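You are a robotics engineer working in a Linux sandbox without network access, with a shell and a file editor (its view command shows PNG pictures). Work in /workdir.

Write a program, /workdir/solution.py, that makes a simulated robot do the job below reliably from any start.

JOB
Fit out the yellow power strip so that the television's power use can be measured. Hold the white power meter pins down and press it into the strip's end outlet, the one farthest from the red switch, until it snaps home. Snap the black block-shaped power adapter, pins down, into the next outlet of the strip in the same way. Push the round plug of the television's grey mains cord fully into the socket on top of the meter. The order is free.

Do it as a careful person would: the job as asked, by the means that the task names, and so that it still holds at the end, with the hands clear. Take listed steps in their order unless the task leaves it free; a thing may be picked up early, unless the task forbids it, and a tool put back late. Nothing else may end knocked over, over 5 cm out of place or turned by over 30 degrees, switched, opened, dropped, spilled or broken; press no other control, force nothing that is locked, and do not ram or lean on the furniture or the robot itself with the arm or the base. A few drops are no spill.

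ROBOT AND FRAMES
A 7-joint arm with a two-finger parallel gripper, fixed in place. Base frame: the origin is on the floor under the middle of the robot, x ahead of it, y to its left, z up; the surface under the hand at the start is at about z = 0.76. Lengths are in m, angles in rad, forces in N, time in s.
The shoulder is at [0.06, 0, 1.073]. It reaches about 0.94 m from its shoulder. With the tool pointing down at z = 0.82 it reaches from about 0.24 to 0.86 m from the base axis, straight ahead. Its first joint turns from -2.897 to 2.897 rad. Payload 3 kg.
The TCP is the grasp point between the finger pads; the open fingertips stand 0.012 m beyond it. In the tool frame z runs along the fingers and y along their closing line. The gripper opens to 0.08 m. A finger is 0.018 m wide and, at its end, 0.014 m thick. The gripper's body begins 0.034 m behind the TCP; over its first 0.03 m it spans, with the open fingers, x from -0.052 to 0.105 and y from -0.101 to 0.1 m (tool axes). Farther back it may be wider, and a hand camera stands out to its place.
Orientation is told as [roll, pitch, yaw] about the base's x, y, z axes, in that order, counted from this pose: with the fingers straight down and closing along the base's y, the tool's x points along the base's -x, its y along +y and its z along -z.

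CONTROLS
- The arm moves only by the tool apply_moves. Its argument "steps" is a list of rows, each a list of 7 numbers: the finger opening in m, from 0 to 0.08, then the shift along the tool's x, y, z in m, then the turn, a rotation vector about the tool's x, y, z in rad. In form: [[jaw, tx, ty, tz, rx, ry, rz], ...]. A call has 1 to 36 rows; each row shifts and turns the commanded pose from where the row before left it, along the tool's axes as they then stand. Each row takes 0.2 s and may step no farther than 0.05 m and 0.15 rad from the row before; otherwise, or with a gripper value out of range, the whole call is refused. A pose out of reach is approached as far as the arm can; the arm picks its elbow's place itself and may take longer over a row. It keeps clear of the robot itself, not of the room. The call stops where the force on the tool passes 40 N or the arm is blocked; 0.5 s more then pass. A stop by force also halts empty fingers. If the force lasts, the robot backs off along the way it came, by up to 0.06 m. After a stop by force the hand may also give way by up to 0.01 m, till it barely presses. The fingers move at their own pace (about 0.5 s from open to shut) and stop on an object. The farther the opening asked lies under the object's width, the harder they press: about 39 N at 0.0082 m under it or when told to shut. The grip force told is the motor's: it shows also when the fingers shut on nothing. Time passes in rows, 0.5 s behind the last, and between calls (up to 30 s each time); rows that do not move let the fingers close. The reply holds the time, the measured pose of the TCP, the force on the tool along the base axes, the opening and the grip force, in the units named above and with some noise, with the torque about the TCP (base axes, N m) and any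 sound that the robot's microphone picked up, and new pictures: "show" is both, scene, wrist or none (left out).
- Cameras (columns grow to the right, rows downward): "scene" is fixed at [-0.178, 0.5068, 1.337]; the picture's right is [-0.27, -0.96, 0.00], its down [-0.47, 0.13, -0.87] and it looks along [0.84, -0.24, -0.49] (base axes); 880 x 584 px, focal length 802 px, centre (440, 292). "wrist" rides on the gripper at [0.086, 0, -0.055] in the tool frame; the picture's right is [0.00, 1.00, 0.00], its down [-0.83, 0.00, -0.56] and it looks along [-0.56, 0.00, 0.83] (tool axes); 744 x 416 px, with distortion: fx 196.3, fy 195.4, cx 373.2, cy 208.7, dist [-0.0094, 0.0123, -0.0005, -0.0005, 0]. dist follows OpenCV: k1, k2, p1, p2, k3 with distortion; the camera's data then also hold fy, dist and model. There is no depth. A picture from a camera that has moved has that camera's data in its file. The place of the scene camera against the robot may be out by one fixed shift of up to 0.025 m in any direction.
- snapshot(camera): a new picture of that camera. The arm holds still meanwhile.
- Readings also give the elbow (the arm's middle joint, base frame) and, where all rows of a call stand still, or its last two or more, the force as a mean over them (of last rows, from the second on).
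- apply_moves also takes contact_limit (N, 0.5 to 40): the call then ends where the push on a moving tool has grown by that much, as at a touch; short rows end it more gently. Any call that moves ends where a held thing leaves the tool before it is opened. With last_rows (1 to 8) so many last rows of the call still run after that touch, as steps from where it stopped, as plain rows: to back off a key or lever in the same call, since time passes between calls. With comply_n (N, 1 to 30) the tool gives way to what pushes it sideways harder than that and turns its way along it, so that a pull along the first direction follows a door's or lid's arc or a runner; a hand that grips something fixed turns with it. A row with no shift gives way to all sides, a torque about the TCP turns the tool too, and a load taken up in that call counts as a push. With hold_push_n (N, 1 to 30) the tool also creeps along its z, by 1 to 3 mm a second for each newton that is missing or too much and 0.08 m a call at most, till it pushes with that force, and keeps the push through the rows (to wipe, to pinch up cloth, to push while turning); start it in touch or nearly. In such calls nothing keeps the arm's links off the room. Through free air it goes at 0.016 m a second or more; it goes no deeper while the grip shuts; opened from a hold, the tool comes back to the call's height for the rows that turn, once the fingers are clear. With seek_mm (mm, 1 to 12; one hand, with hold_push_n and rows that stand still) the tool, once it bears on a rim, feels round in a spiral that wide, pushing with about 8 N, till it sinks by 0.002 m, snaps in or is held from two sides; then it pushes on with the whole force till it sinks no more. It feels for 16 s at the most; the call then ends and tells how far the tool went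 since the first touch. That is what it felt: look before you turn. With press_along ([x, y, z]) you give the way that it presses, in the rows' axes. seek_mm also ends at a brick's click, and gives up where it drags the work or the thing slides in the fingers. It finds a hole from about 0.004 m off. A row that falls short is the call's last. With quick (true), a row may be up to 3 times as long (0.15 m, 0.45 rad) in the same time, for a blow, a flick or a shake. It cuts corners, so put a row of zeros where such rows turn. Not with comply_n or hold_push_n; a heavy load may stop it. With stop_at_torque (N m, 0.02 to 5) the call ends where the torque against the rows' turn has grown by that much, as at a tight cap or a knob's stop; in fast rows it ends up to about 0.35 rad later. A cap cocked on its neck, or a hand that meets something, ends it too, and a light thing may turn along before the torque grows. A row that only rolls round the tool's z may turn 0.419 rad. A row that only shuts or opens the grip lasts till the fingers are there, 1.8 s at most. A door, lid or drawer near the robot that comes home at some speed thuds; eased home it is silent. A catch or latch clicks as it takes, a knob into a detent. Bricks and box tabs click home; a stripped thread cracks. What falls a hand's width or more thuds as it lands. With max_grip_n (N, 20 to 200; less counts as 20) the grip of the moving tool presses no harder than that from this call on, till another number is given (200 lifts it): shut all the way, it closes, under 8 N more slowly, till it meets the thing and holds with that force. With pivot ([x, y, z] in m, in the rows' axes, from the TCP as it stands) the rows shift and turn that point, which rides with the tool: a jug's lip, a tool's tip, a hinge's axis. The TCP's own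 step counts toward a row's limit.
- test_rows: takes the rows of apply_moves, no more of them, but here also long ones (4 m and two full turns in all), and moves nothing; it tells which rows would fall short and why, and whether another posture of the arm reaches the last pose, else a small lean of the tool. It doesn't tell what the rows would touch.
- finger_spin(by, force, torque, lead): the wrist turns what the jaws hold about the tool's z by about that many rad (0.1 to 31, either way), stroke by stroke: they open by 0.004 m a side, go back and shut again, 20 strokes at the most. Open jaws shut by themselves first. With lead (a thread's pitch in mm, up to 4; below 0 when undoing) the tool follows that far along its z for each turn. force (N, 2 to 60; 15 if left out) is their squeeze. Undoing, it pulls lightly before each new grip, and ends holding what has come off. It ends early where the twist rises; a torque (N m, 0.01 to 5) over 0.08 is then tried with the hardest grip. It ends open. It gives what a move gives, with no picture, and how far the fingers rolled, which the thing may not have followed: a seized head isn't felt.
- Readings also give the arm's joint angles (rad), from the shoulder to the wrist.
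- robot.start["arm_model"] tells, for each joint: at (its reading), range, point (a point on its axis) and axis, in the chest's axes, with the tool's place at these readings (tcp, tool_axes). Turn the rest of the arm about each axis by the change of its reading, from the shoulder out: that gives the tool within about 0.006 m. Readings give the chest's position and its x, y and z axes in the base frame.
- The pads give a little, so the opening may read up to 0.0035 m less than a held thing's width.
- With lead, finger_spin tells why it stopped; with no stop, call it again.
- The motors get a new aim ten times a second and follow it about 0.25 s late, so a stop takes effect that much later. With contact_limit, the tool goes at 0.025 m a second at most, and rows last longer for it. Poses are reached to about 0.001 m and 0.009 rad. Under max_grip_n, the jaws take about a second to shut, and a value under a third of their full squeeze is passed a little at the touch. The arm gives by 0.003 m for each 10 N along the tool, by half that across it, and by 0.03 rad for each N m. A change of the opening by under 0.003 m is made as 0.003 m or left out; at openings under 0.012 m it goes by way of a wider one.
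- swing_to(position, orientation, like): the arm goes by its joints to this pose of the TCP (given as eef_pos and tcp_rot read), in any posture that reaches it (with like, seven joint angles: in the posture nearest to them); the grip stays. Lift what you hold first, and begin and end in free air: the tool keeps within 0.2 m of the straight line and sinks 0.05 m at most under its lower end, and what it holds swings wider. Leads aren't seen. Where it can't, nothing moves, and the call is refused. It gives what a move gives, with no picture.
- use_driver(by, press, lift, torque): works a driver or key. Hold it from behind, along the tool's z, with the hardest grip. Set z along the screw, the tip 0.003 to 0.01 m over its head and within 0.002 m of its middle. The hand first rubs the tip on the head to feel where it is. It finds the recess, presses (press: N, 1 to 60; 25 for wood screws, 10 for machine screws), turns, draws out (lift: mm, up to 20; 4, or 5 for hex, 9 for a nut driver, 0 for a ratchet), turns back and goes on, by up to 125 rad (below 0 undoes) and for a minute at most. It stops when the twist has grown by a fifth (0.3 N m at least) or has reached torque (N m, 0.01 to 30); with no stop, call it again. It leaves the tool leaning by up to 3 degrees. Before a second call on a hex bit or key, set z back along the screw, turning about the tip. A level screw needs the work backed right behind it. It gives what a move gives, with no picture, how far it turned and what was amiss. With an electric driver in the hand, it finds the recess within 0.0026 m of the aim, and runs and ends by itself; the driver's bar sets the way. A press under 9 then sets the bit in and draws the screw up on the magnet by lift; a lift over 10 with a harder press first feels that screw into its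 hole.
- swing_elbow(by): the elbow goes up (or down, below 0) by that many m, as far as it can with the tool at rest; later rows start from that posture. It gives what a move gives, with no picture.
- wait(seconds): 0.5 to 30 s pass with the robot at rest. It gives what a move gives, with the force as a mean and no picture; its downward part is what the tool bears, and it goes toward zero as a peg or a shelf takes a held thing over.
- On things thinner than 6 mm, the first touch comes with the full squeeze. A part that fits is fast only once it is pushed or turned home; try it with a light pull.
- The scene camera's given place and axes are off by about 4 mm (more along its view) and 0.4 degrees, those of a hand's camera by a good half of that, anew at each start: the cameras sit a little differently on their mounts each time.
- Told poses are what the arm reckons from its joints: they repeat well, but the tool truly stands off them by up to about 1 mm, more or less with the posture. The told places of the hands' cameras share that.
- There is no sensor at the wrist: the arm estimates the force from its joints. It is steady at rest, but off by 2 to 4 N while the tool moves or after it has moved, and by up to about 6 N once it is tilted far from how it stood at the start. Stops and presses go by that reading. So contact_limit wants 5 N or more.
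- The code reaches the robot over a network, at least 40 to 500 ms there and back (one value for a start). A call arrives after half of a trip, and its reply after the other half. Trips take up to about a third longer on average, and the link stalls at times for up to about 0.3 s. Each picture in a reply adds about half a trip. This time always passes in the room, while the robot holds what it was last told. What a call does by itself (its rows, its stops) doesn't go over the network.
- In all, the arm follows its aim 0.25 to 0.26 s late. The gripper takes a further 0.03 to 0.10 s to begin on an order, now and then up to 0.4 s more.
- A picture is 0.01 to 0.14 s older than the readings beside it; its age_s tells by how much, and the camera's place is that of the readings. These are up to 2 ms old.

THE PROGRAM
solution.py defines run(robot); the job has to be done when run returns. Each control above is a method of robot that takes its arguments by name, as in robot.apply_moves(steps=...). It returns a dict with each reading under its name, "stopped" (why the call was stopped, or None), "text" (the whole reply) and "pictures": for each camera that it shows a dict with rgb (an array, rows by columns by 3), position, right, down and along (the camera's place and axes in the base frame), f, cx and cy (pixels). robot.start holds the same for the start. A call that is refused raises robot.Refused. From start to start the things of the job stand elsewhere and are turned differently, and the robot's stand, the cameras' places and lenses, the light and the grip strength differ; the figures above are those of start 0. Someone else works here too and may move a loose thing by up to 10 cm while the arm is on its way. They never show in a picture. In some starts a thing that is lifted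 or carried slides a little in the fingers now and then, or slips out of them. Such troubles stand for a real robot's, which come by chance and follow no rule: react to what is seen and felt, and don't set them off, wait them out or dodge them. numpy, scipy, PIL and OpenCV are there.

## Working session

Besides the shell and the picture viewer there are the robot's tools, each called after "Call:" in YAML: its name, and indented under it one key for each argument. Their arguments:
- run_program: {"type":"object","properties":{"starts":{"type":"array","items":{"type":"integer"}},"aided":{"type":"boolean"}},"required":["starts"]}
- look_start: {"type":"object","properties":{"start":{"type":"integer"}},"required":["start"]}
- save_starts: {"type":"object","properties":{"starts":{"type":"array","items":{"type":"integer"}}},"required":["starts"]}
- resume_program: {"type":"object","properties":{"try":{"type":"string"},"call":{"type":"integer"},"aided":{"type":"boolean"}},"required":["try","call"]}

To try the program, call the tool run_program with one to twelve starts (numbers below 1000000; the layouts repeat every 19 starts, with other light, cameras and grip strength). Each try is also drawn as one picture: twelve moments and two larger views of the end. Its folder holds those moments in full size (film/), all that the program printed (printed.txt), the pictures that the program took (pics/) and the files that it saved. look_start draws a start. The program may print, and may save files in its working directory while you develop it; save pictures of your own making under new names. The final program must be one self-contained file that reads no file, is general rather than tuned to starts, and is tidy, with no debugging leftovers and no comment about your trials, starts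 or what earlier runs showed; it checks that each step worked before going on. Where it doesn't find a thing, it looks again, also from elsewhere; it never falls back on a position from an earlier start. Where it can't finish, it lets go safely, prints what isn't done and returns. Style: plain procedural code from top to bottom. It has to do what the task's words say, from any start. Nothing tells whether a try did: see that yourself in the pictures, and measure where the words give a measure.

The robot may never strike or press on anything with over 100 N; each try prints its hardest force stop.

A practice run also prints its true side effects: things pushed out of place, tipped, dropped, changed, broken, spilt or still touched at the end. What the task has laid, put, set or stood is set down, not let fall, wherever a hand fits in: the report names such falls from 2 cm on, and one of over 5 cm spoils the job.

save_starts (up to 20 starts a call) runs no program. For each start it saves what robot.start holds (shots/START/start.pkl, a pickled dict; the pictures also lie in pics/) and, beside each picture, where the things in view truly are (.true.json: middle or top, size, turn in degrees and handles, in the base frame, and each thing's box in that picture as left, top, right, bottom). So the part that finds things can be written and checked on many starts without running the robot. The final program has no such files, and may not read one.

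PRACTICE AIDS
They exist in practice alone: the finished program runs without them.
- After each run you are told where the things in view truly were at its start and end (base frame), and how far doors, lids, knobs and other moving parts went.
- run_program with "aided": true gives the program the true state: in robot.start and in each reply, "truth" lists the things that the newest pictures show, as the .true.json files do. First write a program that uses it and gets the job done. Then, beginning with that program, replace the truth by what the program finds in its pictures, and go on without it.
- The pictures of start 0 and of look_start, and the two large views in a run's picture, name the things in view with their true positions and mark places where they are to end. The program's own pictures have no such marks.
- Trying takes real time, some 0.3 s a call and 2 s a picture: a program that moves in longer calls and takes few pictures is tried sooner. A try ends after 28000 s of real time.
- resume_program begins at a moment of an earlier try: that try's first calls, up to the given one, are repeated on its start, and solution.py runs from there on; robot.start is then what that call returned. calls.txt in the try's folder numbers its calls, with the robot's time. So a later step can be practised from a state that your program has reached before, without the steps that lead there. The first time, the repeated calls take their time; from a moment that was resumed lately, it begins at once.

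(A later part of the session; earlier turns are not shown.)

```bash
cd /workdir; cat src/c_arm.py src/d_see.py
```

```text
# ---------------------------------------------------------------- the arm

state = SimpleNamespace()
OPEN, SHUT = 0.08, 0.0
DOWN = turn("y", 180)
CAMERA = np.array([0.086, 0.0, -0.055])


class Trouble(Exception):
    """A step did not work; the words say why."""


class OutOfReach(Trouble):
    pass


def tool_at(position, yaw, lean=0.0):
    """A tool pose with level jaws; a lean above zero lowers the camera's side."""
    return frame(position) @ turn("z", yaw) @ turn("y", -lean) @ DOWN


def tool_of(reply):
    return frame(reply["eef_pos"], Rotation.from_euler("xyz", reply["tcp_rot"]).as_matrix()) @ DOWN


def hand():
    return tool_of(state.reply)


def lean_and_yaw(tool):
    """A tool's attitude as a yaw, followed by a rotation vector about a level axis."""
    axis = np.cross([0, 0, -1], tool[:3, 2])
    lean = axis / np.sinc(np.arccos(np.clip(-tool[2, 2], -1, 1)) / np.pi)
    return lean, heading((nudge(np.r_[0, 0, 0, -lean]) @ tool @ DOWN)[:3, 0])


def arm_pose(joints):
    """The tool's pose and Jacobian at these joint angles."""
    model, pose, axes, points = state.model, frame(state.chest), [], []
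    for angle, at, axis, point in zip(joints, model["at"], model["axis"], model["point"]):
        axes.append(pose[:3, :3] @ axis)
        points.append(place(pose, point))
        swing = cv2.Rodrigues(np.array(axis) * (angle - at))[0]
        pose = pose @ frame(point - swing @ point, swing)
    pose = pose @ frame(model["tcp"], np.transpose(model["tool_axes"]))
    return pose, np.vstack([np.cross(axes, pose[:3, 3] - points).T, np.transpose(axes)])


def posture(goal, margin=0.06):
    """Joint angles that reach this tool pose with the elbow up, or None."""
    low, high = np.transpose(state.model["range"]) + [[margin], [-margin]]
    azimuth = heading(goal[:3, 3] - state.model["point"][0])
    middle = np.degrees(low[6] + high[6]) / 2
    roll = middle + wrap(azimuth - lean_and_yaw(goal)[1] - middle)
    joints = np.clip([np.radians(azimuth), 0.5, 0, 1.6, 0, 1.0, np.radians(roll)], low, high)
    weight = np.array([1, 1, 1, 0.3, 0.3, 0.3])
    freedom = np.array([1, 1, 0.1, 1, 1, 1, 1])
    for _ in range(25):
        pose, jacobian = arm_pose(joints)
        error = weight * np.r_[goal[:3, 3] - pose[:3, 3], cv2.Rodrigues(goal[:3, :3] @ pose[:3, :3].T)[0].ravel()]
        if norm(error) < 5e-4:
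            return joints
        jacobian = jacobian * weight[:, None] * freedom
        change = freedom * (jacobian.T @ np.linalg.solve(jacobian @ jacobian.T + 4e-4 * np.eye(6), error))
        joints = np.clip(joints + change * min(1, 0.5 / abs(change).max()), low, high)
    return None


def way_between(start, goal, stride=0.045, twist=0.13):
    """Evenly spaced tool poses from near the hand to the goal, turning the way that the wrist allows."""
    (lean0, yaw0), (lean1, yaw1) = lean_and_yaw(start), lean_and_yaw(goal)
    spin, now = wrap(yaw1 - yaw0), state.reply["joint angles"]
    then = posture(goal, margin=0) if abs(spin) > 20 else None
    if then is not None:
        roll = np.degrees(then[6] - now[6] + then[4] * np.cos(then[5]) - now[4] * np.cos(now[5]))
        allowed = heading(goal[:3, 3]) - heading(start[:3, 3]) - roll
        spin = allowed + wrap(spin - allowed)
    line = goal[:3, 3] - start[:3, 3]
    count = int(max(norm(line) / stride, np.hypot(np.radians(spin), norm(lean1 - lean0)) / twist)) + 1
    return [nudge(np.r_[start[:3, 3] + line * t, lean0 + (lean1 - lean0) * t]) @ turn("z", yaw0 + spin * t) @ DOWN
            for t in np.linspace(0, 1, count + 1)]


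def send(steps, **options):
    """Run steps of the tool with the present jaw setting; tell whether all of them ran."""
    for first in range(0, len(steps), 36):
        rows = [[state.jaw, *map(float, step)] for step in steps[first:first + 36]]
        state.reply = state.robot.apply_moves(steps=rows, **options)
        state.sounds += str(state.reply.get("heard", ""))
        if state.reply["stopped"]:
            return False
    return True


def rest(rows, **options):
    return send(np.zeros((rows, 6)), **options)


def set_jaw(opening):
    state.jaw = opening
    rest(4)


def move(goal, stride=0.045, twist=0.13, within=0.004, **options):
    """Go straight to a tool pose; tell whether the hand got there."""
    for _ in range(3):
        way = way_between(hand(), goal, stride, twist)
        if not send([step_between(a, b) for a, b in zip(way, way[1:])], **options):
            return False
        distance, angle = gap(hand(), goal)
        if distance < within and angle < 1.0:
            return True
    return distance < 2 * within + 0.002 and angle < 3.0


def raised(pose, height):
    """The pose, lifted to this height above the table if it is lower."""
    return shift(z=max(0, state.table + height - pose[2, 3])) @ pose


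def drawn_in(tool):
    """The tool pose, drawn toward the robot until it is in reach."""
    inward = -level(tool[:3, 3])
    for back in np.arange(0, 0.3, 0.02):
        if posture(frame(back * inward) @ tool) is not None:
            return frame(back * inward) @ tool
    raise OutOfReach("a place is out of reach")


def travel(goal):
    """Take the empty hand to a tool pose, well above the things on the table."""
    over = drawn_in(raised(goal, state.headroom))
    if hand()[2, 3] < state.table + state.headroom - 0.01:
        move(drawn_in(raised(hand(), state.headroom)), within=0.01)
    orientation = Rotation.from_matrix((over @ DOWN)[:3, :3]).as_euler("xyz")
    try:
        state.reply = state.robot.swing_to(position=over[:3, 3].tolist(), orientation=orientation.tolist(),
                                           like=posture(over).tolist())
    except state.robot.Refused:
        move(over)
    if gap(hand(), goal)[0] > 0.004 and not move(goal):
        raise Trouble("the hand was stopped on its way")


def begin(robot):
    state.robot, state.reply, state.jaw, state.sounds = robot, robot.start, OPEN, ""
    state.model, state.chest = robot.start["arm_model"], robot.start["chest position"]
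    state.table, state.headroom, state.mount = 0.76, 0.2, np.eye(4)
    state.places, state.views, state.load, state.calibrated = {}, deque(maxlen=12), None, False
    state.home, state.blocked, state.remedy = [], [], None


# ---------------------------------------------------------------- seeing

def project(view, points):
    """Pixel positions of points given in the base frame."""
    seen = place(inv(view.told @ state.mount), points)
    return seen[..., :2] / np.maximum(seen[..., 2:], 0.005) * view.lens.diagonal()[:2] + view.lens[:2, 2]


def sample(image, pixels):
    pixels = np.atleast_3d(pixels).astype(np.float32)
    return cv2.remap(image, pixels, None, cv2.INTER_LINEAR)


def cover(view, parts):
    """A mask of the pixels that these convex parts, given in the base frame, cover."""
    mask = np.zeros(view.rgb.shape[:2], np.uint8)
    for part in parts:
        hull = cv2.convexHull(np.round(np.clip(project(view, part), -3e3, 3e3) * 16).astype(np.int32))
        cv2.fillConvexPoly(mask, hull, 1, shift=4)
    return mask


def view_of(reply):
    """The hand camera's picture, with colour channels that are scaled to the table's colour.

    clear marks what the hand does not hide; room tells how far down from the ceiling each line of sight is free.
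    """
    picture = reply["pictures"]["wrist"]
    axes = Rotation.from_matrix(np.transpose([picture[key] for key in ("right", "down", "along")])).as_matrix()
    lens = np.array([[picture["f"], 0, picture["cx"]], [0, picture["fy"], picture["cy"]], [0, 0, 1]])
    raw = picture["rgb"].astype(np.float32)
    source, _ = cv2.initUndistortRectifyMap(lens, np.array(picture["dist"]), None, lens, raw.shape[1::-1], cv2.CV_32FC2)
    view = SimpleNamespace(rgb=cv2.remap(raw, source, None, cv2.INTER_CUBIC), lens=lens,
                           told=frame(picture["position"], axes), tool=tool_of(reply))
    red, green, blue = cv2.split(cv2.GaussianBlur(view.rgb, (0, 0), 0.7))
    teal = (green > 1.4 * red) & (blue > 1.3 * red) & (green > 30)
    table = np.median(view.rgb[teal], axis=0) if teal.any() else np.array([35.0, 110.0, 100.0])
    view.bright = np.maximum(green, red) / table[1]
    view.pale = np.maximum(np.minimum(red, blue) - green * table[0] / table[1], 0) / (table[1] - table[0])
    view.yellow = np.maximum(np.minimum(red, green) - blue, 0) / table[1]
    view.red = np.maximum(red - 1.5 * np.maximum(green, blue), 0) / table[1]
    fingers = [(part + [0, reply["opening"] / 2, 0]) * [1, side, 1] for part in FINGER for side in (-1, 1)]
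    hidden = cover(view, [place(view.tool, part) for part in fingers])
    hidden[int(project(view, place(view.tool, PALM_EDGE))[1]):] = 1
    view.clear = cv2.erode(sample(np.ones_like(hidden), source) * (1 - hidden), np.ones((5, 5)), borderValue=0)
    bare = (view.pale < 0.3 * view.bright) & (blue > 0.6 * green) & (view.bright > 0.4)
    room = np.where(bare, CEILING, (view.yellow > 0.35) * (CEILING - PLATE_HEIGHT))
    view.room = cv2.erode(np.float32(view.clear * room), np.ones((3, 3)))
    return view


def look(tool=None):
    if tool is not None:
        travel(tool)
    rest(1, show="wrist")
    view = view_of(state.reply)
    if tool is not None:
        state.views.append(view)
    return view


def grid(plane, half, grain):
    """Points that cover a square in the xy plane of a pose."""
    ticks = np.arange(-round(half / grain), round(half / grain) + 1) * grain
    x, y = np.meshgrid(ticks, ticks)
    return place(plane, np.dstack([x, y, 0 * x]))


def find_slots(view, guess, reach=0.012, turns=(0,)):
    """The pixel positions of a socket's three slots, sought near the guess; None if they are not seen."""
    grain = 0.00025
    x, y = grid(np.eye(4), 0.016, grain).transpose(2, 0, 1)[:2]
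    pattern = sum((abs(x - u) < 0.0015) & (abs(y - v) < 0.0039) for u, v, _ in PINS)
    pattern = cv2.GaussianBlur(1 - pattern.astype(np.float32), (0, 0), 2.5)
    found = []
    for angle in turns:
        plane = guess @ turn("z", angle)
        image = sample(view.bright, project(view, grid(plane, 0.016 + reach, grain)))
        _, score, _, (column, row) = cv2.minMaxLoc(cv2.matchTemplate(image, pattern, cv2.TM_CCOEFF_NORMED))
        found.append((score, plane @ shift(column * grain - reach, row * grain - reach),
                      image[row:row + len(x), column:column + len(x)]))
    score, plane, patch = max(found, key=lambda entry: entry[0])
    if score < 0.7:
        return None
    slots = PINS.copy()
    for slot in slots:
        for _ in range(3):
            window = (abs(x - slot[0]) < 0.0035) & (abs(y - slot[1]) < 0.006)
            plate, hole = np.percentile(patch[window], 80), patch[window].min()
            dark = window * np.clip((plate - patch) / (plate - hole + 1e-6) - 0.15, 1e-6, 0.5)
            slot[:2] = (dark * x).sum() / dark.sum(), (dark * y).sum() / dark.sum()
    pixels = project(view, place(plane, slots))
    return pixels if sample(view.clear, pixels[None]).all() else None


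def outline(view, pose, parts):
    """Points on a shape's visible silhouette, in the shape's frame, and its outward normals there."""
    hulls, points, normals, owner = [], [], [], []
    for index, part in enumerate(parts):
        pixels = project(view, place(pose, part))
        ring = cv2.convexHull(pixels.astype(np.float32), returnPoints=False).ravel()
        hulls.append(pixels[ring].astype(np.float32))
        ring = np.r_[ring, ring[0]]
        sides = np.diff(pixels[ring], axis=0)
        run = np.r_[0, np.cumsum(norm(sides, axis=1))]
        stops = np.linspace(0, run[-1], int(min(run[-1] / 2 + 1, 120)), endpoint=False)
        along = sides[np.searchsorted(run[1:-1], stops, side="right")]
        points.append(np.transpose([np.interp(stops, run, column) for column in part[ring].T]))
        normals.append(along[:, ::-1] * [1, -1] / (norm(along, axis=1, keepdims=True) + 1e-9))
        owner += [index] * len(stops)
    points, normals = np.vstack(points), np.vstack(normals)
    pixels = project(view, place(pose, points))
    keep = sample(view.clear, pixels[None])[0] > 0
    for index, hull in enumerate(hulls if len(hulls) > 1 else []):
        keep &= [other == index or cv2.pointPolygonTest(hull, tuple(pixel), False) < 0
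                 for other, pixel in zip(owner, pixels + normals)]
    return points[keep], normals[keep]


def find_edges(view, thing, pixels, normals, reach):
    """How far along each normal the thing's edge lies, in pixels, and how plain it is (0 to 1)."""
    ticks = np.arange(-reach - 3, reach + 3.1, 0.5)
    line = pixels[:, None] + ticks[:, None] * normals[:, None]
    profile = sample(getattr(view, thing.channel), line)
    inside, outside = profile[:, :-10], profile[:, 10:]
    sign = thing.sign or np.where(profile[:, -1:] > 1.3 * profile[:, :1] + 0.2, -1, 1)
    slope = sign * (profile[:, 3:-7] - profile[:, 7:-3])
    contrast = sign * (inside - outside) / (np.maximum(inside, outside) + 0.1)
    before, here, after, ticks = slope[:, :-2], slope[:, 1:-1], slope[:, 2:], ticks[6:-6]
    plain = np.clip(contrast[:, 1:-1] * 3 - 0.5, 0, 1) * (here >= before) * (here > after)
    plain *= sample(view.clear, line[:, 6:-6])
    steep = np.maximum(here, 0) / (slope.max(axis=1, keepdims=True) + 1e-6)
    best = np.arange(len(pixels)), np.argmax(plain * (1 + steep) * (1 - 0.5 * (ticks / reach) ** 2), axis=1)
    bend = np.minimum(before[best] - 2 * here[best] + after[best], -1e-6)
    return ticks[best[1]] + np.clip(0.25 * (before[best] - after[best]) / bend, -0.5, 0.5), plain[best]


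def fit(views, thing, pose, reaches=(10, 8, 6, 5, 4, 3, 2, 2), doubts=lambda pose: []):
    """Fit a thing's silhouette to the views; give its pose and the share of the outline that agrees.

    doubts(pose) lists how far a pose strays from what else is known of it, in standard deviations.
    """
    share = 0.0
    for reach in reaches:
        edges = []
        for view in views:
            points, normals = outline(view, pose, thing.parts)
            if len(points):
                pixels = project(view, place(pose, points))
                offset, plain = find_edges(view, thing, pixels, normals, reach)
                edges.append((view, points, normals, (pixels * normals).sum(axis=1) + offset, plain))
        if sum(len(edge[1]) for edge in edges) < 12:
            return pose, 0.0

        def misses(pose):
            return np.concatenate([(project(view, place(pose, points)) * normals).sum(axis=1) - target
                                   for view, points, normals, target, _ in edges] + [doubts(pose)])

        plain, miss = np.concatenate([edge[4] for edge in edges]), misses(pose)
        scale = np.array([0.001] * 3 + [0.02] * 3)
        slopes = np.transpose([(misses(pose @ nudge(step)) - miss) * 10 for step in np.diag(scale / 10)])
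        step, weight = np.zeros(6), np.ones(len(miss))
        for _ in range(4):
            left = (miss + slopes @ step)[:len(plain)]
            weight[:len(plain)] = plain / (1 + (left / (0.3 * reach)) ** 2)
            step = -np.linalg.solve(slopes.T * weight @ slopes + 0.1 * np.eye(6), slopes.T * weight @ miss)
        pose, share = pose @ nudge(step * scale), np.mean((plain > 0.3) & (abs(left) < 1.2))
    return pose, share


def close_up(view, centre, radius, size=72):
    """An enlarged part of a view."""
    pixel = project(view, centre)
    zoom = size / 2 / norm(project(view, centre + radius * view.told[:3, 0]) - pixel)
    warp = np.array([[zoom, 0, size / 2 - zoom * pixel[0]], [0, zoom, size / 2 - zoom * pixel[1]], [0, 0, 1]])
    return SimpleNamespace(told=view.told, lens=warp @ view.lens, zoom=zoom,
                           rgb=cv2.warpAffine(view.rgb, warp[:2], (size, size)),
                           clear=cv2.warpAffine(view.clear, warp[:2], (size, size)))


def pin_evidence(view, thing, pose, twists=(0,)):
    """For each twist of a thing about its z axis, how well its pins explain the picture there.

    The pins mirror their surroundings, so each face may have any colour.
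    """
    view = close_up(view, place(pose, (0, 0, -PIN_LENGTH / 2)), 0.026, 84)
    camera = place(inv(pose), (view.told @ state.mount)[:3, 3])
    body = cover(view, [place(pose, part) for part in thing.parts])
    window = cover(view, [place(pose, lathe([(0.015, 0), (0.015, -0.015)]))]) & view.clear
    rim = cv2.morphologyEx(body, cv2.MORPH_GRADIENT, np.ones((7, 7)))
    window = (window & (1 - rim) & (1 - body if camera[2] > 0 else 1)) > 0
    if window.sum() < 200:
        return np.zeros(len(twists))
    rows, columns = np.array(np.nonzero(window)) / len(window) - 0.5
    backdrop = [rows ** i * columns ** j for i in range(5) for j in range(5 - i)] + [body[window]]
    colours = np.log(np.maximum(view.rgb[window], 0) + 20)

    def unexplained(terms):
        terms = np.array(terms, float)
        return np.sum((colours - terms.T @ np.linalg.solve(terms @ terms.T + 1e-6 * np.eye(len(terms)), terms @ colours)) ** 2)

    evidence = []
    for twist in twists:
        eye, faces, nearer = place(turn("z", -twist), camera), [], np.zeros_like(body)
        for index in np.argsort(norm(PINS - eye, axis=1)):
            for axis in range(3):
                side = np.sign(eye[axis] - BLADES[index][:, axis].mean()) * BLADES[index][:, axis]
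                face = cover(view, [place(pose @ turn("z", twist), BLADES[index][side == side.max()])]) & (1 - nearer)
                faces.append(cv2.GaussianBlur(face.astype(np.float32), (0, 0), 0.8 * view.zoom)[window])
                nearer |= face
        evidence.append(np.log(unexplained(backdrop) / unexplained(backdrop + faces)))
    return np.array(evidence)
```

```bash
cd /workdir; cat src/e_find.py
```

```text
# ---------------------------------------------------------------- finding

def lowest(thing, pose):
    """The height of the thing's lowest point above the table."""
    return place(pose, np.vstack(thing.parts + thing.feet))[:, 2].min() - state.table


def resting(thing, spot, attitude, floor=0.0):
    """The pose of a thing that rests at this spot, on the table or on something as high as the floor."""
    pose = frame(spot) @ attitude @ inv(frame(thing.anchor))
    return shift(z=floor - lowest(thing, pose)) @ pose


def best_fit(views, thing, spot, floor=0.0):
    """Fit the thing at a spot, starting from every way in which it may lie; give its pose and share."""
    def doubts(pose):
        return [(lowest(thing, pose) - floor) / (0.001 if len(views) == 1 else 0.008)]

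    guesses = [fit(views, thing, resting(thing, spot, turn("z", yaw) @ attitude, floor), (12, 8, 5), doubts)
               for attitude in thing.rests for yaw in range(0, 360, thing.yaw_step)]
    guesses.sort(key=lambda guess: -guess[1])
    return max((fit(views, thing, pose @ shift(x=slide), doubts=doubts) for pose, _ in guesses[:4]
                for slide in (0, -0.012, 0.012, -0.025, 0.025)), key=lambda guess: guess[1])


def spots(views, thing, middle, half):
    """Places level with the middle where the views show a patch of the thing's colour and size; nearest first."""
    grain = 0.002
    points = grid(frame(middle), half, grain)
    seen = sum(sample(view.clear, project(view, points)) for view in views)
    marked = sum(sample(thing.mark(view) * view.clear, project(view, points)) for view in views)
    patches = cv2.morphologyEx(np.uint8((marked == seen) & (seen > 0)), cv2.MORPH_CLOSE, np.ones((3, 3)))
    girth = cv2.GaussianBlur(cv2.distanceTransform(patches, cv2.DIST_L2, 5), (0, 0), 1) * grain
    peaks = (girth == cv2.dilate(girth, np.ones((21, 21)))) & (girth > thing.girth[0]) & (girth < thing.girth[1])
    found = []
    for row, column in np.argwhere(peaks):
        spot, ring = points[row, column], int(2.2 * girth[row, column] / grain)
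        around = patches[max(row - ring, 0):row + ring + 1, max(column - ring, 0):column + ring + 1]
        if 0.3 < norm(spot[:2]) < 0.95 and around.mean() < 0.65:
            found.append(spot)
    return sorted(found, key=lambda spot: norm(spot - middle))


def sightings(view, thing):
    """Poses that the thing may have in an overview, the likeliest first."""
    found = [best_fit([view], thing, spot) for spot in spots([view], thing, [*view.told[:2, 3], state.table + 0.03], 0.5)]
    return [pose for pose, share in sorted(found, key=lambda entry: -entry[1]) if share > 0.45]


def viewpoint(spot, yaw, lean=0.0, height=0.11):
    """A tool pose over a spot, with a yaw that is counted from the arm's own direction."""
    return drawn_in(tool_at(spot + [0, 0, height], heading(spot) + yaw, lean))


def look_round(spot):
    return [look(viewpoint(spot, yaw, height=0.125)) for yaw in (160, 40, -80)]


def slots_in(views, guess, sockets, reach, turns):
    """For each socket of a thing that a view shows: the view, the slots in the thing's frame, and their pixels."""
    seen = [(view, place(socket, PINS), find_slots(view, guess @ socket, reach, turns))
            for view in views for socket in sockets]
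    return [entry for entry in seen if entry[2] is not None]


def calibrate(views, strip):
    """Find the strip, the table's height and how the camera sits, from the outlets' slots."""
    seen = slots_in(views, strip, SOCKETS[:2], 0.016, (0,))
    if len({id(view) for view, _, _ in seen}) < 4:
        return None

    def placed(values):
        return strip @ nudge([*values[6:9], 0, 0, values[9]])

    def misses(values):
        state.mount = nudge(values[:6])
        return np.concatenate([(project(view, place(placed(values), slots)) - pixels).ravel()
                               for view, slots, pixels in seen] + [values[:6] / 0.02])

    values = least_squares(misses, np.zeros(10), x_scale=0.01, loss="soft_l1", f_scale=0.3).x
    if misses(values).std() > 0.45:
        state.mount = np.eye(4)
        return None
    state.table, state.calibrated = placed(values)[2, 3] - PLATE_HEIGHT, True
    return placed(values)


def measure_sockets(views, guess, sockets, reach=0.012):
    """Correct the place and yaw of a thing by the slots of its sockets; None if none is seen."""
    seen = slots_in(views, guess, sockets, reach, (0, -8, 8))
    if not seen:
        return None

    def placed(values):
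        return guess @ nudge([values[0], values[1], 0, 0, 0, values[2]])

    answer = least_squares(lambda values: np.concatenate(
        [(project(view, place(placed(values), slots)) - pixels).ravel() for view, slots, pixels in seen]),
        np.zeros(3), x_scale=0.01, loss="soft_l1", f_scale=0.5)
    return placed(answer.x) if np.median(abs(answer.fun)) < 1 else None


def like_poses(thing, pose):
    """The poses in which a box-shaped thing has nearly the same silhouette."""
    quarter = 90 if thing is ADAPTER else 180
    middle = frame(thing.anchor)
    return [pose @ middle @ turn("z", end) @ turn("y", side) @ inv(middle)
            for end in (0, 180) for side in range(0, 360, quarter)]


def stub_darkness(views, pose):
    """How much darker than its surroundings the place of the adapter's cord stub is."""
    darkness = []
    for view in views:
        free = view.clear & (1 - cv2.dilate(cover(view, [place(pose, ADAPTER.parts[0])]), np.ones((3, 3))))
        stub = cover(view, [place(pose, CORD_STUB)])
        around = cv2.dilate(stub, np.ones((11, 11))) & (1 - cv2.dilate(stub, np.ones((5, 5)))) & free
        if (stub & free).sum() > 8 and around.any():
            darkness.append(1 - view.bright[stub & free > 0].mean() / np.median(view.bright[around > 0]))
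    return np.mean(darkness) if darkness else 0.0


def right_way_round(views, thing, pose):
    """Tell by pins, slots and cord which of the like poses the adapter or the meter has; None if none fits."""
    def signs(pose):
        pins = [pin_evidence(view, thing, pose)[0] for view in views]
        worth = sum(evidence - 0.4 for evidence in pins if evidence)
        if thing is ADAPTER:
            return worth + 2 * stub_darkness(views, pose)
        facing = [view for view in views if (inv(pose @ METER_SOCKET) @ view.told)[2, 3] > 0.03]
        return worth + sum(find_slots(view, pose @ METER_SOCKET, 0.004) is not None for view in facing)

    print("signs", np.round(sorted(map(signs, like_poses(thing, pose)))[::-1][:3], 2))
    pose = max(like_poses(thing, pose), key=signs)
    return fit(views, thing, pose, (4, 3, 2))[0] if signs(pose) > 0.25 else None


def inspect_strip(pose):
    """Look at the strip from close by; give its exact pose, or None if it is not there."""
    pose = shift(*pose[:2, 3], state.table + PLATE_HEIGHT) @ turn("z", heading(pose[:3, 0]))
    views = [look(viewpoint(place(pose, (along, 0, 0)), yaw, lean, 0.16 if METER in state.home else 0.1))
             for along, yaw, lean in ((-0.12, 170, -20), (-0.06, 100, 0), (-0.12, 30, -15), (-0.02, 10, 20), (-0.06, -80, 0))]
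    return measure_sockets(views, pose, SOCKETS, 0.016) if state.calibrated else calibrate(views, pose)


def make_out(views, thing, guess):
    """The pose and share of the thing that the views show near a guess, on the table or on top of the others."""
    best, spot = fit(views, thing, guess), place(guess, thing.anchor)
    for floor in (0, PLATE_HEIGHT, PLATE_HEIGHT + METER_SOCKET[2, 3]):
        middle = np.r_[spot[:2], state.table + floor + 0.025]
        for near in spots(views, thing, middle, 0.16)[:2] or [middle]:
            best = max(best, best_fit(views, thing, near, floor), key=lambda guess: guess[1])
            if best[1] > 0.75:
                return best
    return best


def inspect(thing, pose):
    """Look round the place of a pose from close by; give the thing's exact pose, or None if it is not there."""
    if thing is STRIP:
        return inspect_strip(pose)
    for _ in range(2):
        spot = place(pose, thing.anchor)
        views = look_round(spot)
        pose, share = make_out(views, thing, pose)
        print("inspect", thing.name, round(share, 2), np.round(place(pose, thing.anchor), 3), round(tilt_of(pose)), round(lowest(thing, pose), 3))
        if share < 0.45 or norm(place(pose, thing.anchor)[:2] - spot[:2]) < 0.04:
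            break
    if share < 0.6:
        return None
    return pose if thing is PLUG else right_way_round(views, thing, pose)


def guesses_for(thing):
    """Where the thing was last known to be, and then what one overview after another shows."""
    if thing.name in state.places:
        yield state.places[thing.name]
    near = state.places.get(thing.name, state.places.get(STRIP.name, hand()))[:3, 3]
    for swing, radius in ((0, 0.52), (-20, 0.45), (15, 0.66), (-45, 0.6), (45, 0.45)):
        azimuth = heading(near) + swing
        overview = look(drawn_in(tool_at(place(turn("z", azimuth), (radius, 0, state.table + 0.32)), azimuth + 180, -25)))
        yield from sightings(overview, thing)[:2]


def note(thing, pose):
    """Keep a thing's pose in mind; what is plugged into the strip goes with the strip."""
    state.places[thing.name] = pose
    for seated in state.home:
        state.places[seated.name] = state.places[STRIP.name] @ seated.seat


def find(thing):
    for guess in guesses_for(thing):
        try:
            pose = inspect(thing, guess)
        except OutOfReach:
            continue
        if pose is not None:
            note(thing, pose)
            return pose
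    raise Trouble(f"the {thing.name} was not found")
```

```bash
cd /workdir; cat src/f_grasp.py
```

```text
# ---------------------------------------------------------------- grasping

def bounds(thing):
    points = np.vstack(thing.parts)
    return points.min(axis=0), points.max(axis=0)


def inside(points, thing, margin):
    """Which points, given in a thing's frame, lie within a margin of the box round it."""
    low, high = bounds(thing)
    return np.all((points > low - margin) & (points < high + margin), axis=-1)


def finger_points(opening):
    """Points that fill the fingers, in the tool's frame."""
    finger = np.array([(x, opening / 2 + y + max(0, -0.4 * z), z) for x in (-0.01, 0, 0.01)
                       for y in (0, 0.007, 0.014) for z in np.linspace(-0.03, 0.012, 7)])
    return np.vstack([finger, finger * [1, -1, 1]])


def collides(points, thing):
    """Whether one of the points lies in the strip or what is plugged in, leaving out the given thing."""
    return any(inside(place(inv(state.places[other.name]), points), other, 0.003).any()
               for other in (STRIP, *state.home) if other is not thing)


def cells(points):
    """The columns and rows of the height map under these points."""
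    return np.clip(np.round((points[:, :2] - state.ground[0, 0, :2]) / GRAIN), 0, len(state.ground) - 1).astype(np.int32)


def survey(thing):
    """Map how high things stand round a thing and its socket: as high as no view shows free air.

    The thing itself is left out unless it is None.
    """
    state.ground = grid(shift(*state.places[(thing or PLUG).name][:2, 3], state.table), 0.5, GRAIN)
    seen, known = np.zeros((2, *state.ground.shape[:2]), np.float32)
    for height in np.arange(GRAIN, CEILING + GRAIN / 2, GRAIN):
        room = np.max([sample(view.room, project(view, state.ground + [0, 0, height])) for view in state.views], axis=0)
        seen[room < CEILING - height + GRAIN / 2] = height
    seen = np.minimum(seen, rank_filter(seen, -2, size=3))
    for other in filter(None, (STRIP, *state.home, thing)):
        shape = place(state.places[other.name], np.vstack(other.parts + other.feet))
        under = cv2.fillConvexPoly(np.zeros(seen.shape, np.uint8), cv2.convexHull(cells(shape)), 1)
        top = np.float32(shape[:, 2].max() - state.table)
        if other is not STRIP:
            cord = (other is PLUG) & (seen > top)
            seen[(cv2.dilate(under, np.ones((3, 3))) > 0) & ~cord] = 0
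        if other is not thing:
            known = np.maximum(known, under * top)
    state.skyline = np.maximum(seen, known)


def depths(points, skyline):
    """How far each point lies under the top of what stands on the table there."""
    return state.table + skyline[tuple(cells(points).T[::-1])] - points[:, 2]


def crowding(points, thing):
    """How many of the points may meet something as they come down; infinite if they surely do."""
    if points[:, 2].min() < state.table + 0.004 or collides(points, thing):
        return np.inf
    return np.count_nonzero(depths(points, state.skyline) > 0)


def over(tool, distance):
    """The tool pose from which the fingers slide down along a thing's sides to this one."""
    up = np.array([0, 0, 1]) - tool[2, 1] * tool[:3, 1]
    return frame(distance * up / norm(up)) @ tool


def hand_crowding(tool, opening, thing):
    """The crowding of the open hand as it is lowered to this pose."""
    return crowding(place(tool, np.vstack([BODY, finger_points(opening)])), thing)


def can_reach(tool, rise=0.07):
    return posture(tool) is not None and posture(over(tool, rise)) is not None


def grip(tool, width, cost=0):
    """A way to hold a thing: the tool's pose in the thing's frame, the width between the pads, and a cost."""
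    return SimpleNamespace(tool=tool, width=width, opening=min(width + 0.024, OPEN), cost=cost)


def pressing_grips(thing):
    """The grips in which a thing can be pressed into a socket; the deeper ones hold it more safely."""
    if thing is PLUG:
        return [grip(tool_at(NECK, yaw, lean), 0.0108, 5 * abs(lean))
                for yaw in range(0, 360, 10) for lean in (0, -10, 10, -20, 20, -30, 30, -45, 45)]
    if thing is ADAPTER:
        middle, sides = (0, -0.002), ((90, 0.048, 0), (-90, 0.048, 30), (0, 0.064, 60), (180, 0.064, 60))
    else:
        middle, sides = (-0.004, 0), ((180, 0.06, 0), (0, 0.06, 100))
    return [grip(tool_at((*middle, height), yaw, lean), width, cost + extra) for yaw, width, cost in sides
            for height, lean, extra in ((0.019, 0, 0), (0.028, 0, 40), (0.028, -18, 80), (0.028, 18, 80))]


def turning_grips(thing):
    """Grips from all round a thing that keep off the meter's keys."""
    if thing is PLUG:
        return [grip(tool_at((0, 0, 0.005), yaw, lean), 0.036) for yaw in range(0, 360, 15) for lean in range(-110, 115, 10)]
    low, high = bounds(thing)
    if thing is ADAPTER:
        sides = ((0, None, 0.048), (1, None, 0.064))
    else:
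        sides = ((1, None, 0.06), (2, low[0] + 0.009, 0.039), (2, -0.015, 0.044))
    grips = []
    for (axis, x, width), (depth, cost), angle, sign in product(sides, ((0.014, 0), (0.006, 80)), range(32), (1, -1)):
        back, across = np.roll(turn("x", 11.25 * angle)[:3, 1], axis), sign * np.eye(3)[axis]
        inner = (high - low) / 2 - depth
        point = (low + high) / 2 + np.clip(0.08 * back, -inner, inner)
        tool = frame((x or point[0], *point[1:]), np.transpose([np.cross(back, across), across, -back]))
        fingers = place(tool, finger_points(width))
        on_keys = thing is METER and np.all((fingers > METER_KEYS[0]) & (fingers < METER_KEYS[1]), axis=1).any()
        if not on_keys and not inside(place(tool, BODY), thing, 0.003).any():
            grips.append(grip(tool, width, cost))
    return grips


def grip_cost(thing, pose, way):
    """How awkward it is to hold the thing in this way where it has this pose."""
    tool = pose @ way.tool
    lean = tilt_of(tool @ DOWN)
    crowd = hand_crowding(tool, way.opening, thing) if lean < 60 else np.inf
    if crowd > 70:
        return np.inf
    if thing is PLUG:
        crowd += min(crowding(place(tool, LINE_OF_SIGHT), thing), 20)
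    tried = sum(gap(tool, other)[0] < 0.015 and gap(tool, other)[1] < 15 for other in state.blocked)
    return way.cost + 5 * crowd + lean ** 2 / 40 + 200 * abs(tool[2, 1]) + 500 * tried


def suits_socket(thing, socket, way):
    """Whether the hand can bring the thing to its socket when it holds it in this way."""
    tool = socket @ way.tool
    stations = [shift(0.004, 0.004) @ tool] + [frame(stand_off(tool)) @ tool] * (thing is PLUG)
    return np.isfinite(hand_crowding(tool, way.opening, thing)) and all(can_reach(at, 0.035) for at in stations)


def stand_off(tool):
    """The shift that brings the camera to where it sees past the plug in the fingers."""
    return -0.024 * level(tool[:3, 0])


def usable_grips(thing, pose, grips):
    """Those of the grips, with their costs, that the hand can take where the thing lies; the best first."""
    costs = [grip_cost(thing, pose, way) for way in grips]
    for index in np.argsort(costs):
        if np.isfinite(costs[index]) and can_reach(pose @ grips[index].tool):
            yield grips[index], costs[index]


def wrist_turn(start, goal):
    """How far the wrist has to turn between two tool poses."""
    first, last = (wrap(lean_and_yaw(tool)[1] - heading(tool[:3, 3]) - 45) for tool in (start, goal))
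    return abs(last - first)


def check_unmoved(thing, pose, view):
    def doubts(other):
        return step_between(pose, other)[2:] / [0.001, 0.03, 0.03, 0.05]

    seen, share = fit([view], thing, pose, (8, 6, 4, 3, 2), doubts)
    print("unmoved", round(share, 2), np.round(step_between(pose, seen) * 1000))
    if share < (0.2 if thing is PLUG else 0.4) or norm(place(seen, thing.anchor) - place(pose, thing.anchor)) > 0.006:
        raise Trouble(f"the {thing.name} is no longer where it was")


def take(thing, pose, way):
    """Grasp a thing where it lies."""
    tool = pose @ way.tool
    print("take", thing.name, "yaw", np.round(lean_and_yaw(tool)[1]), "lean", round(tilt_of(tool @ DOWN)), "theta", round(tilt_of(way.tool @ DOWN)), "crowd", hand_crowding(tool, way.opening, thing))
    state.jaw = way.opening
    state.blocked.append(tool)
    travel(over(tool, 0.07))
    check_unmoved(thing, pose, look())
    if not move(tool, within=0.0012, contact_limit=10):
        raise Trouble(f"the hand met something on its way to the {thing.name}")
    check_unmoved(thing, pose, look())
    miss = step_between(hand(), tool)
    set_jaw(SHUT)
    state.load = SimpleNamespace(thing=thing, held=shift(miss[0], 0, miss[2]) @ inv(way.tool), way=way, taken=pose)
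    check_held()
    state.blocked.pop()


def check_held():
    load = state.load
    if abs(state.reply["opening"] - load.way.width) > 0.0035:
        note(load.thing, hand() @ load.held)
        raise Trouble(f"the {load.thing.name} is not between the fingers")


def carry(pose, **options):
    """Move the hand so that the thing in it goes straight to this pose."""
    arrived = move(pose @ inv(state.load.held), stride=0.01, twist=0.07, contact_limit=12, **options)
    check_held()
    if not arrived:
        raise Trouble(f"the {state.load.thing.name} could not be carried on")


def route(pose):
    """Tool poses that take the held thing to a pose, round or a finger's width over whatever is in the way, so that
    it cannot fall far; and for each, whether the thing would brush the strip if it slid down in the fingers."""
    load, patch = state.load, np.ones((3, 3))
    without_cords = cv2.morphologyEx(state.skyline, cv2.MORPH_OPEN, patch)
    skyline = cv2.dilate(state.skyline if load.thing is METER else without_cords, patch)
    shape = place(load.held, np.vstack([lattice(*bounds(load.thing)), *load.thing.feet]))
    whole = np.vstack([shape, finger_points(load.way.width), BODY])
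    straight, options = way_between(hand(), pose @ inv(load.held), 0.012, 0.07), []
    for end in place(straight[0], whole), place(straight[-1], whole):
        underside = np.ones_like(skyline)
        np.minimum.at(underside, tuple(cells(end).T[::-1]), np.maximum(end[:, 2] - state.table, 0))
        skyline = np.minimum(skyline, cv2.erode(underside, patch))
    aside = np.cross([0, 0, 1], (straight[-1] - straight[0])[:3, 3])
    for bow in (0, 0.15, -0.15, 0.3, -0.3):
        way = [frame(bow * np.sin(phase) * aside) @ step for phase, step in zip(np.linspace(0, np.pi, len(straight)), straight)]
        rises = maximum_filter1d([depths(place(step, whole), skyline).max() + 0.01 for step in way], 3)
        options.append((rises.mean() + 0.03 * abs(bow), [shift(z=rise) @ step for rise, step in zip(rises, way)]))
    stops = min(options, key=lambda option: option[0])[1]
    return stops, [collides(place(shift(z=-0.025) @ stop, shape), load.thing) for stop in stops]


def transport(pose):
    """Carry the held thing to a pose in legs, and look after each how it is held; give those views."""
    views, stalls = [], 0
    while len(views) < 25 and stalls < 3:
        stops, risky = route(pose)
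        leg = [hand(), *stops[:1 + np.count_nonzero(np.cumsum(np.where(risky[1:], 5, 1)) <= 10)]]
        print("transport", [int(1000 * lowest(state.load.thing, stop @ state.load.held)) for stop in leg])
        steps = []
        for start, goal in zip(leg, leg[1:]):
            count = int(gap(start, goal)[0] / 0.015) + 1
            steps += [step_between(start, goal) / count] * count
        smooth = send(steps, contact_limit=12)
        check_held()
        views.append(look())
        measure_held(views[-1])
        if smooth and leg[-1] is stops[-1]:
            carry(pose)
            return views
        stalls += not smooth
    raise Trouble(f"the {state.load.thing.name} met something on its way")


def measure_held(view):
    """Find how the thing sits in the fingers, which may have changed; tell whether it could be made out."""
    load, before = state.load, state.load.held
    grip_point, across = inv(before)[:3, 3], inv(before)[:3, 1]
    play, roll = (0.0003, 0.05) if load.thing is PLUG else (0.001, 0.01)

    def doubts(pose, slide=0.1):
        held = inv(view.tool) @ pose
        return [*(place(held, grip_point) / [play, 0.0004, slide]), *((held[:3, :3] @ across)[[0, 2]] / roll)]

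    pose, share = fit([view], load.thing, view.tool @ before, (12, 8, 6, 4, 3, 2, 2), lambda pose: doubts(pose, play))
    if share < 0.85:
        starts = [shift(z=slide) @ turn("y", angle) @ before for slide in (0, 0.008, 0.016) for angle in (-25, -10, 0, 10, 25)]
        pose, share = max([(pose, share + 0.08)] + [fit([view], load.thing, view.tool @ start, doubts=doubts)
                                                    for start in starts], key=lambda entry: entry[1])
    print("held", round(share, 2), np.round(step_between(inv(before), inv(pose) @ view.tool) * [1e3, 1e3, 1e3, 57.3, 57.3, 57.3], 1))
    if share > 0.35:
        load.held = inv(view.tool) @ pose
    return share > 0.35


def let_go():
    """Open the fingers and lift the hand clear."""
    set_jaw(state.load.way.opening)
    note(state.load.thing, hand() @ state.load.held)
    state.load = None
    move(over(hand(), 0.07), stride=0.02, within=0.01)


def downward():
    """The direction of the held thing's pins, in the tool's axes."""
    return -state.load.held[:3, 2]


def bear(force):
    """Bring the push along the held thing's pins to about this force."""
    for _ in range(4):
        rest(1)
        excess = -np.dot(state.reply["force"], hand()[:3, :3] @ downward()) - force
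        if abs(excess) < 6 or (force == 0 and excess < 0):
            return
        send([np.r_[-downward() * excess * 0.0003, 0, 0, 0]])


def free_spot(near, room):
    """A place on the bare table, in easy reach and close to the given point, with room round it."""
    space = cv2.distanceTransform(np.uint8(cv2.medianBlur(state.skyline, 3) < 0.012), cv2.DIST_L2, 5) * GRAIN
    cost = (norm(state.ground[..., :2] - near[:2], axis=2) + 6 * np.maximum(room - space, 0)
            + 3 * np.maximum(abs(norm(state.ground[..., :2], axis=2) - 0.6) - 0.1, 0))
    return state.ground.reshape(-1, 3)[cost.argmin()]


def set_down(pose, push=5):
    """Lower the held thing until it bears on what is under this pose."""
    transport(shift(z=0.01) @ pose)
    move(shift(z=-0.012) @ pose @ inv(state.load.held), stride=0.002, contact_limit=push)


def sweep(thing, pose, tips):
    """Lead the shut fingertips through these points to push a thing; tell whether there is room to do so."""
    for yaw in (0, 180):
        stroke = [tool_at(tip + [0, 0, 0.012], heading(tips[-1] - tips[0]) + yaw) for tip in tips]
        if all(can_reach(tool) and hand_crowding(tool, SHUT, thing) < 70 for tool in stroke):
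            state.jaw = SHUT
            travel(over(stroke[0], 0.07))
            check_unmoved(thing, pose, look())
            if not move(stroke[0], within=0.0015, contact_limit=8):
                raise Trouble(f"the fingers met something on their way to the {thing.name}")
            send([step_between(a, b) for a, b in zip(stroke, stroke[1:])], contact_limit=12)
            move(over(hand(), 0.07), within=0.01)
            return True
    return False


def tip_up(pose):
    """Roll the meter, which lies on its side or leans to it, back onto its pins; tell whether there is room."""
    side, ahead, hull = np.sign(pose[2, 1]), -level(pose[:3, 2]), np.vstack(METER.parts + METER.feet)
    rolled, arc = pose, []
    for _ in range(int(np.degrees(np.arctan2(abs(pose[2, 1]), pose[2, 2])) / 6)):
        arc.append(place(rolled, (-0.012, 0.023 * side, 0.043)) - 0.009 * ahead)
        pivot = hull[place(rolled @ turn("x", -6 * side), hull)[:, 2].argmin()]
        rolled = rolled @ frame(pivot) @ turn("x", -6 * side) @ frame(-pivot)
    landing = place(frame(0.015 * ahead) @ rolled, lattice(*bounds(METER)))
    print("tip up", round(tilt_of(pose)), collides(landing, METER))
    return not collides(landing, METER) and sweep(METER, pose, [arc[0] - 0.015 * ahead, *arc])


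def shove(thing, pose):
    """Push a thing toward a spot that has more room round it; tell whether the fingers can get behind it."""
    middle = place(pose, (-0.01 if thing is METER else 0, 0, thing.anchor[2]))
    body, spot = place(pose, lattice(*bounds(thing), 0.005)), free_spot(middle, 0.1)
    for veer in (0, 45, -45, 90, -90):
        ahead = turn("z", heading(spot - middle) + veer)[:3, 0]
        lane = body[abs(np.cross(body - middle, ahead)[:, 2]) < 0.016]
        height = middle[2] - 0.004 if thing is PLUG else max(lane[:, 2].max() - 0.012, state.table + PLATE_HEIGHT + 0.004)
        behind = ((lane[lane[:, 2] > height - 0.005] - middle) @ ahead).min(initial=0) - 0.016
        tips = [np.r_[(middle + (behind + along) * ahead)[:2], height] for along in np.arange(0, 0.05, 0.008)]
        print("shove", veer, round(heading(ahead)))
        if not collides(middle[None] + 0.035 * ahead, thing) and sweep(thing, pose, tips):
            return True
    return False


def stage_cost(thing, pose, goal, steps_left, socket):
    """How far from ready a thing would be if it were set down in the goal pose."""
    if thing is PLUG:
        return 500 * steps_left + 2 * gap(pose, goal)[1]
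    if steps_left < 0.5:
        facing = hand_crowding(goal @ pressing_grips(thing)[0].tool, OPEN, thing) / 10 - goal[:3, 0] @ socket[:3, 0]
    else:
        righted = place(frame(-0.05 * level(goal[:3, 2])) @ goal, lattice(*bounds(thing)))
        facing = goal[:3, 2] @ level(goal[:3, 3]) + 6 * collides(righted, thing)
    pull = (thing is ADAPTER) * norm(place(goal, CORD_STUB[0]) - place(socket, CORD_STUB[0]))
    return 500 * steps_left + 50 * facing + 2500 * pull


def turn_over(thing, pose, socket):
    """Set a thing that lies awkwardly down again where there is room, a step nearer to standing on its pins.

    The adapter stays close to its socket, because its cord would drag other things along.
    """
    middle = place(pose, thing.anchor)
    spot = free_spot((middle + socket[:3, 3]) / 2, 0.06) if thing is ADAPTER else free_spot(middle, 0.12)
    if thing is PLUG:
        pose = frame(pose[:3, 3]) @ turn("z", heading(pose[:3, 2])) @ turn("y", tilt_of(pose))
    goals = [(steps_left, resting(thing, spot, turn("z", heading(pose[:3, 0]) + yaw) @ turn(axis, angle)))
             for steps_left, axis, angles in thing.stages for angle in angles for yaw in range(0, 360, 30)]
    goals = [(stage_cost(thing, pose, goal, steps_left, socket), goal) for steps_left, goal in goals]
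    options = [(cost + worth + grip_cost(thing, goal, way) + wrist_turn(pose @ way.tool, goal @ way.tool) / 3, way, goal)
               for way, cost in islice(usable_grips(thing, pose, turning_grips(thing)), 50) for worth, goal in goals]
    for cost, way, goal in sorted(options, key=lambda option: option[0]):
        if np.isfinite(cost) and can_reach(goal @ way.tool):
            print("turn over", round(cost), round(tilt_of(pose)), "->", round(tilt_of(goal)), np.round(spot, 3), "lean", round(tilt_of(goal @ way.tool @ DOWN)))
            take(thing, pose, way)
            set_down(goal)
            let_go()
            return
    if not shove(thing, pose):
        raise Trouble(f"there is no way to take hold of the {thing.name}")
```

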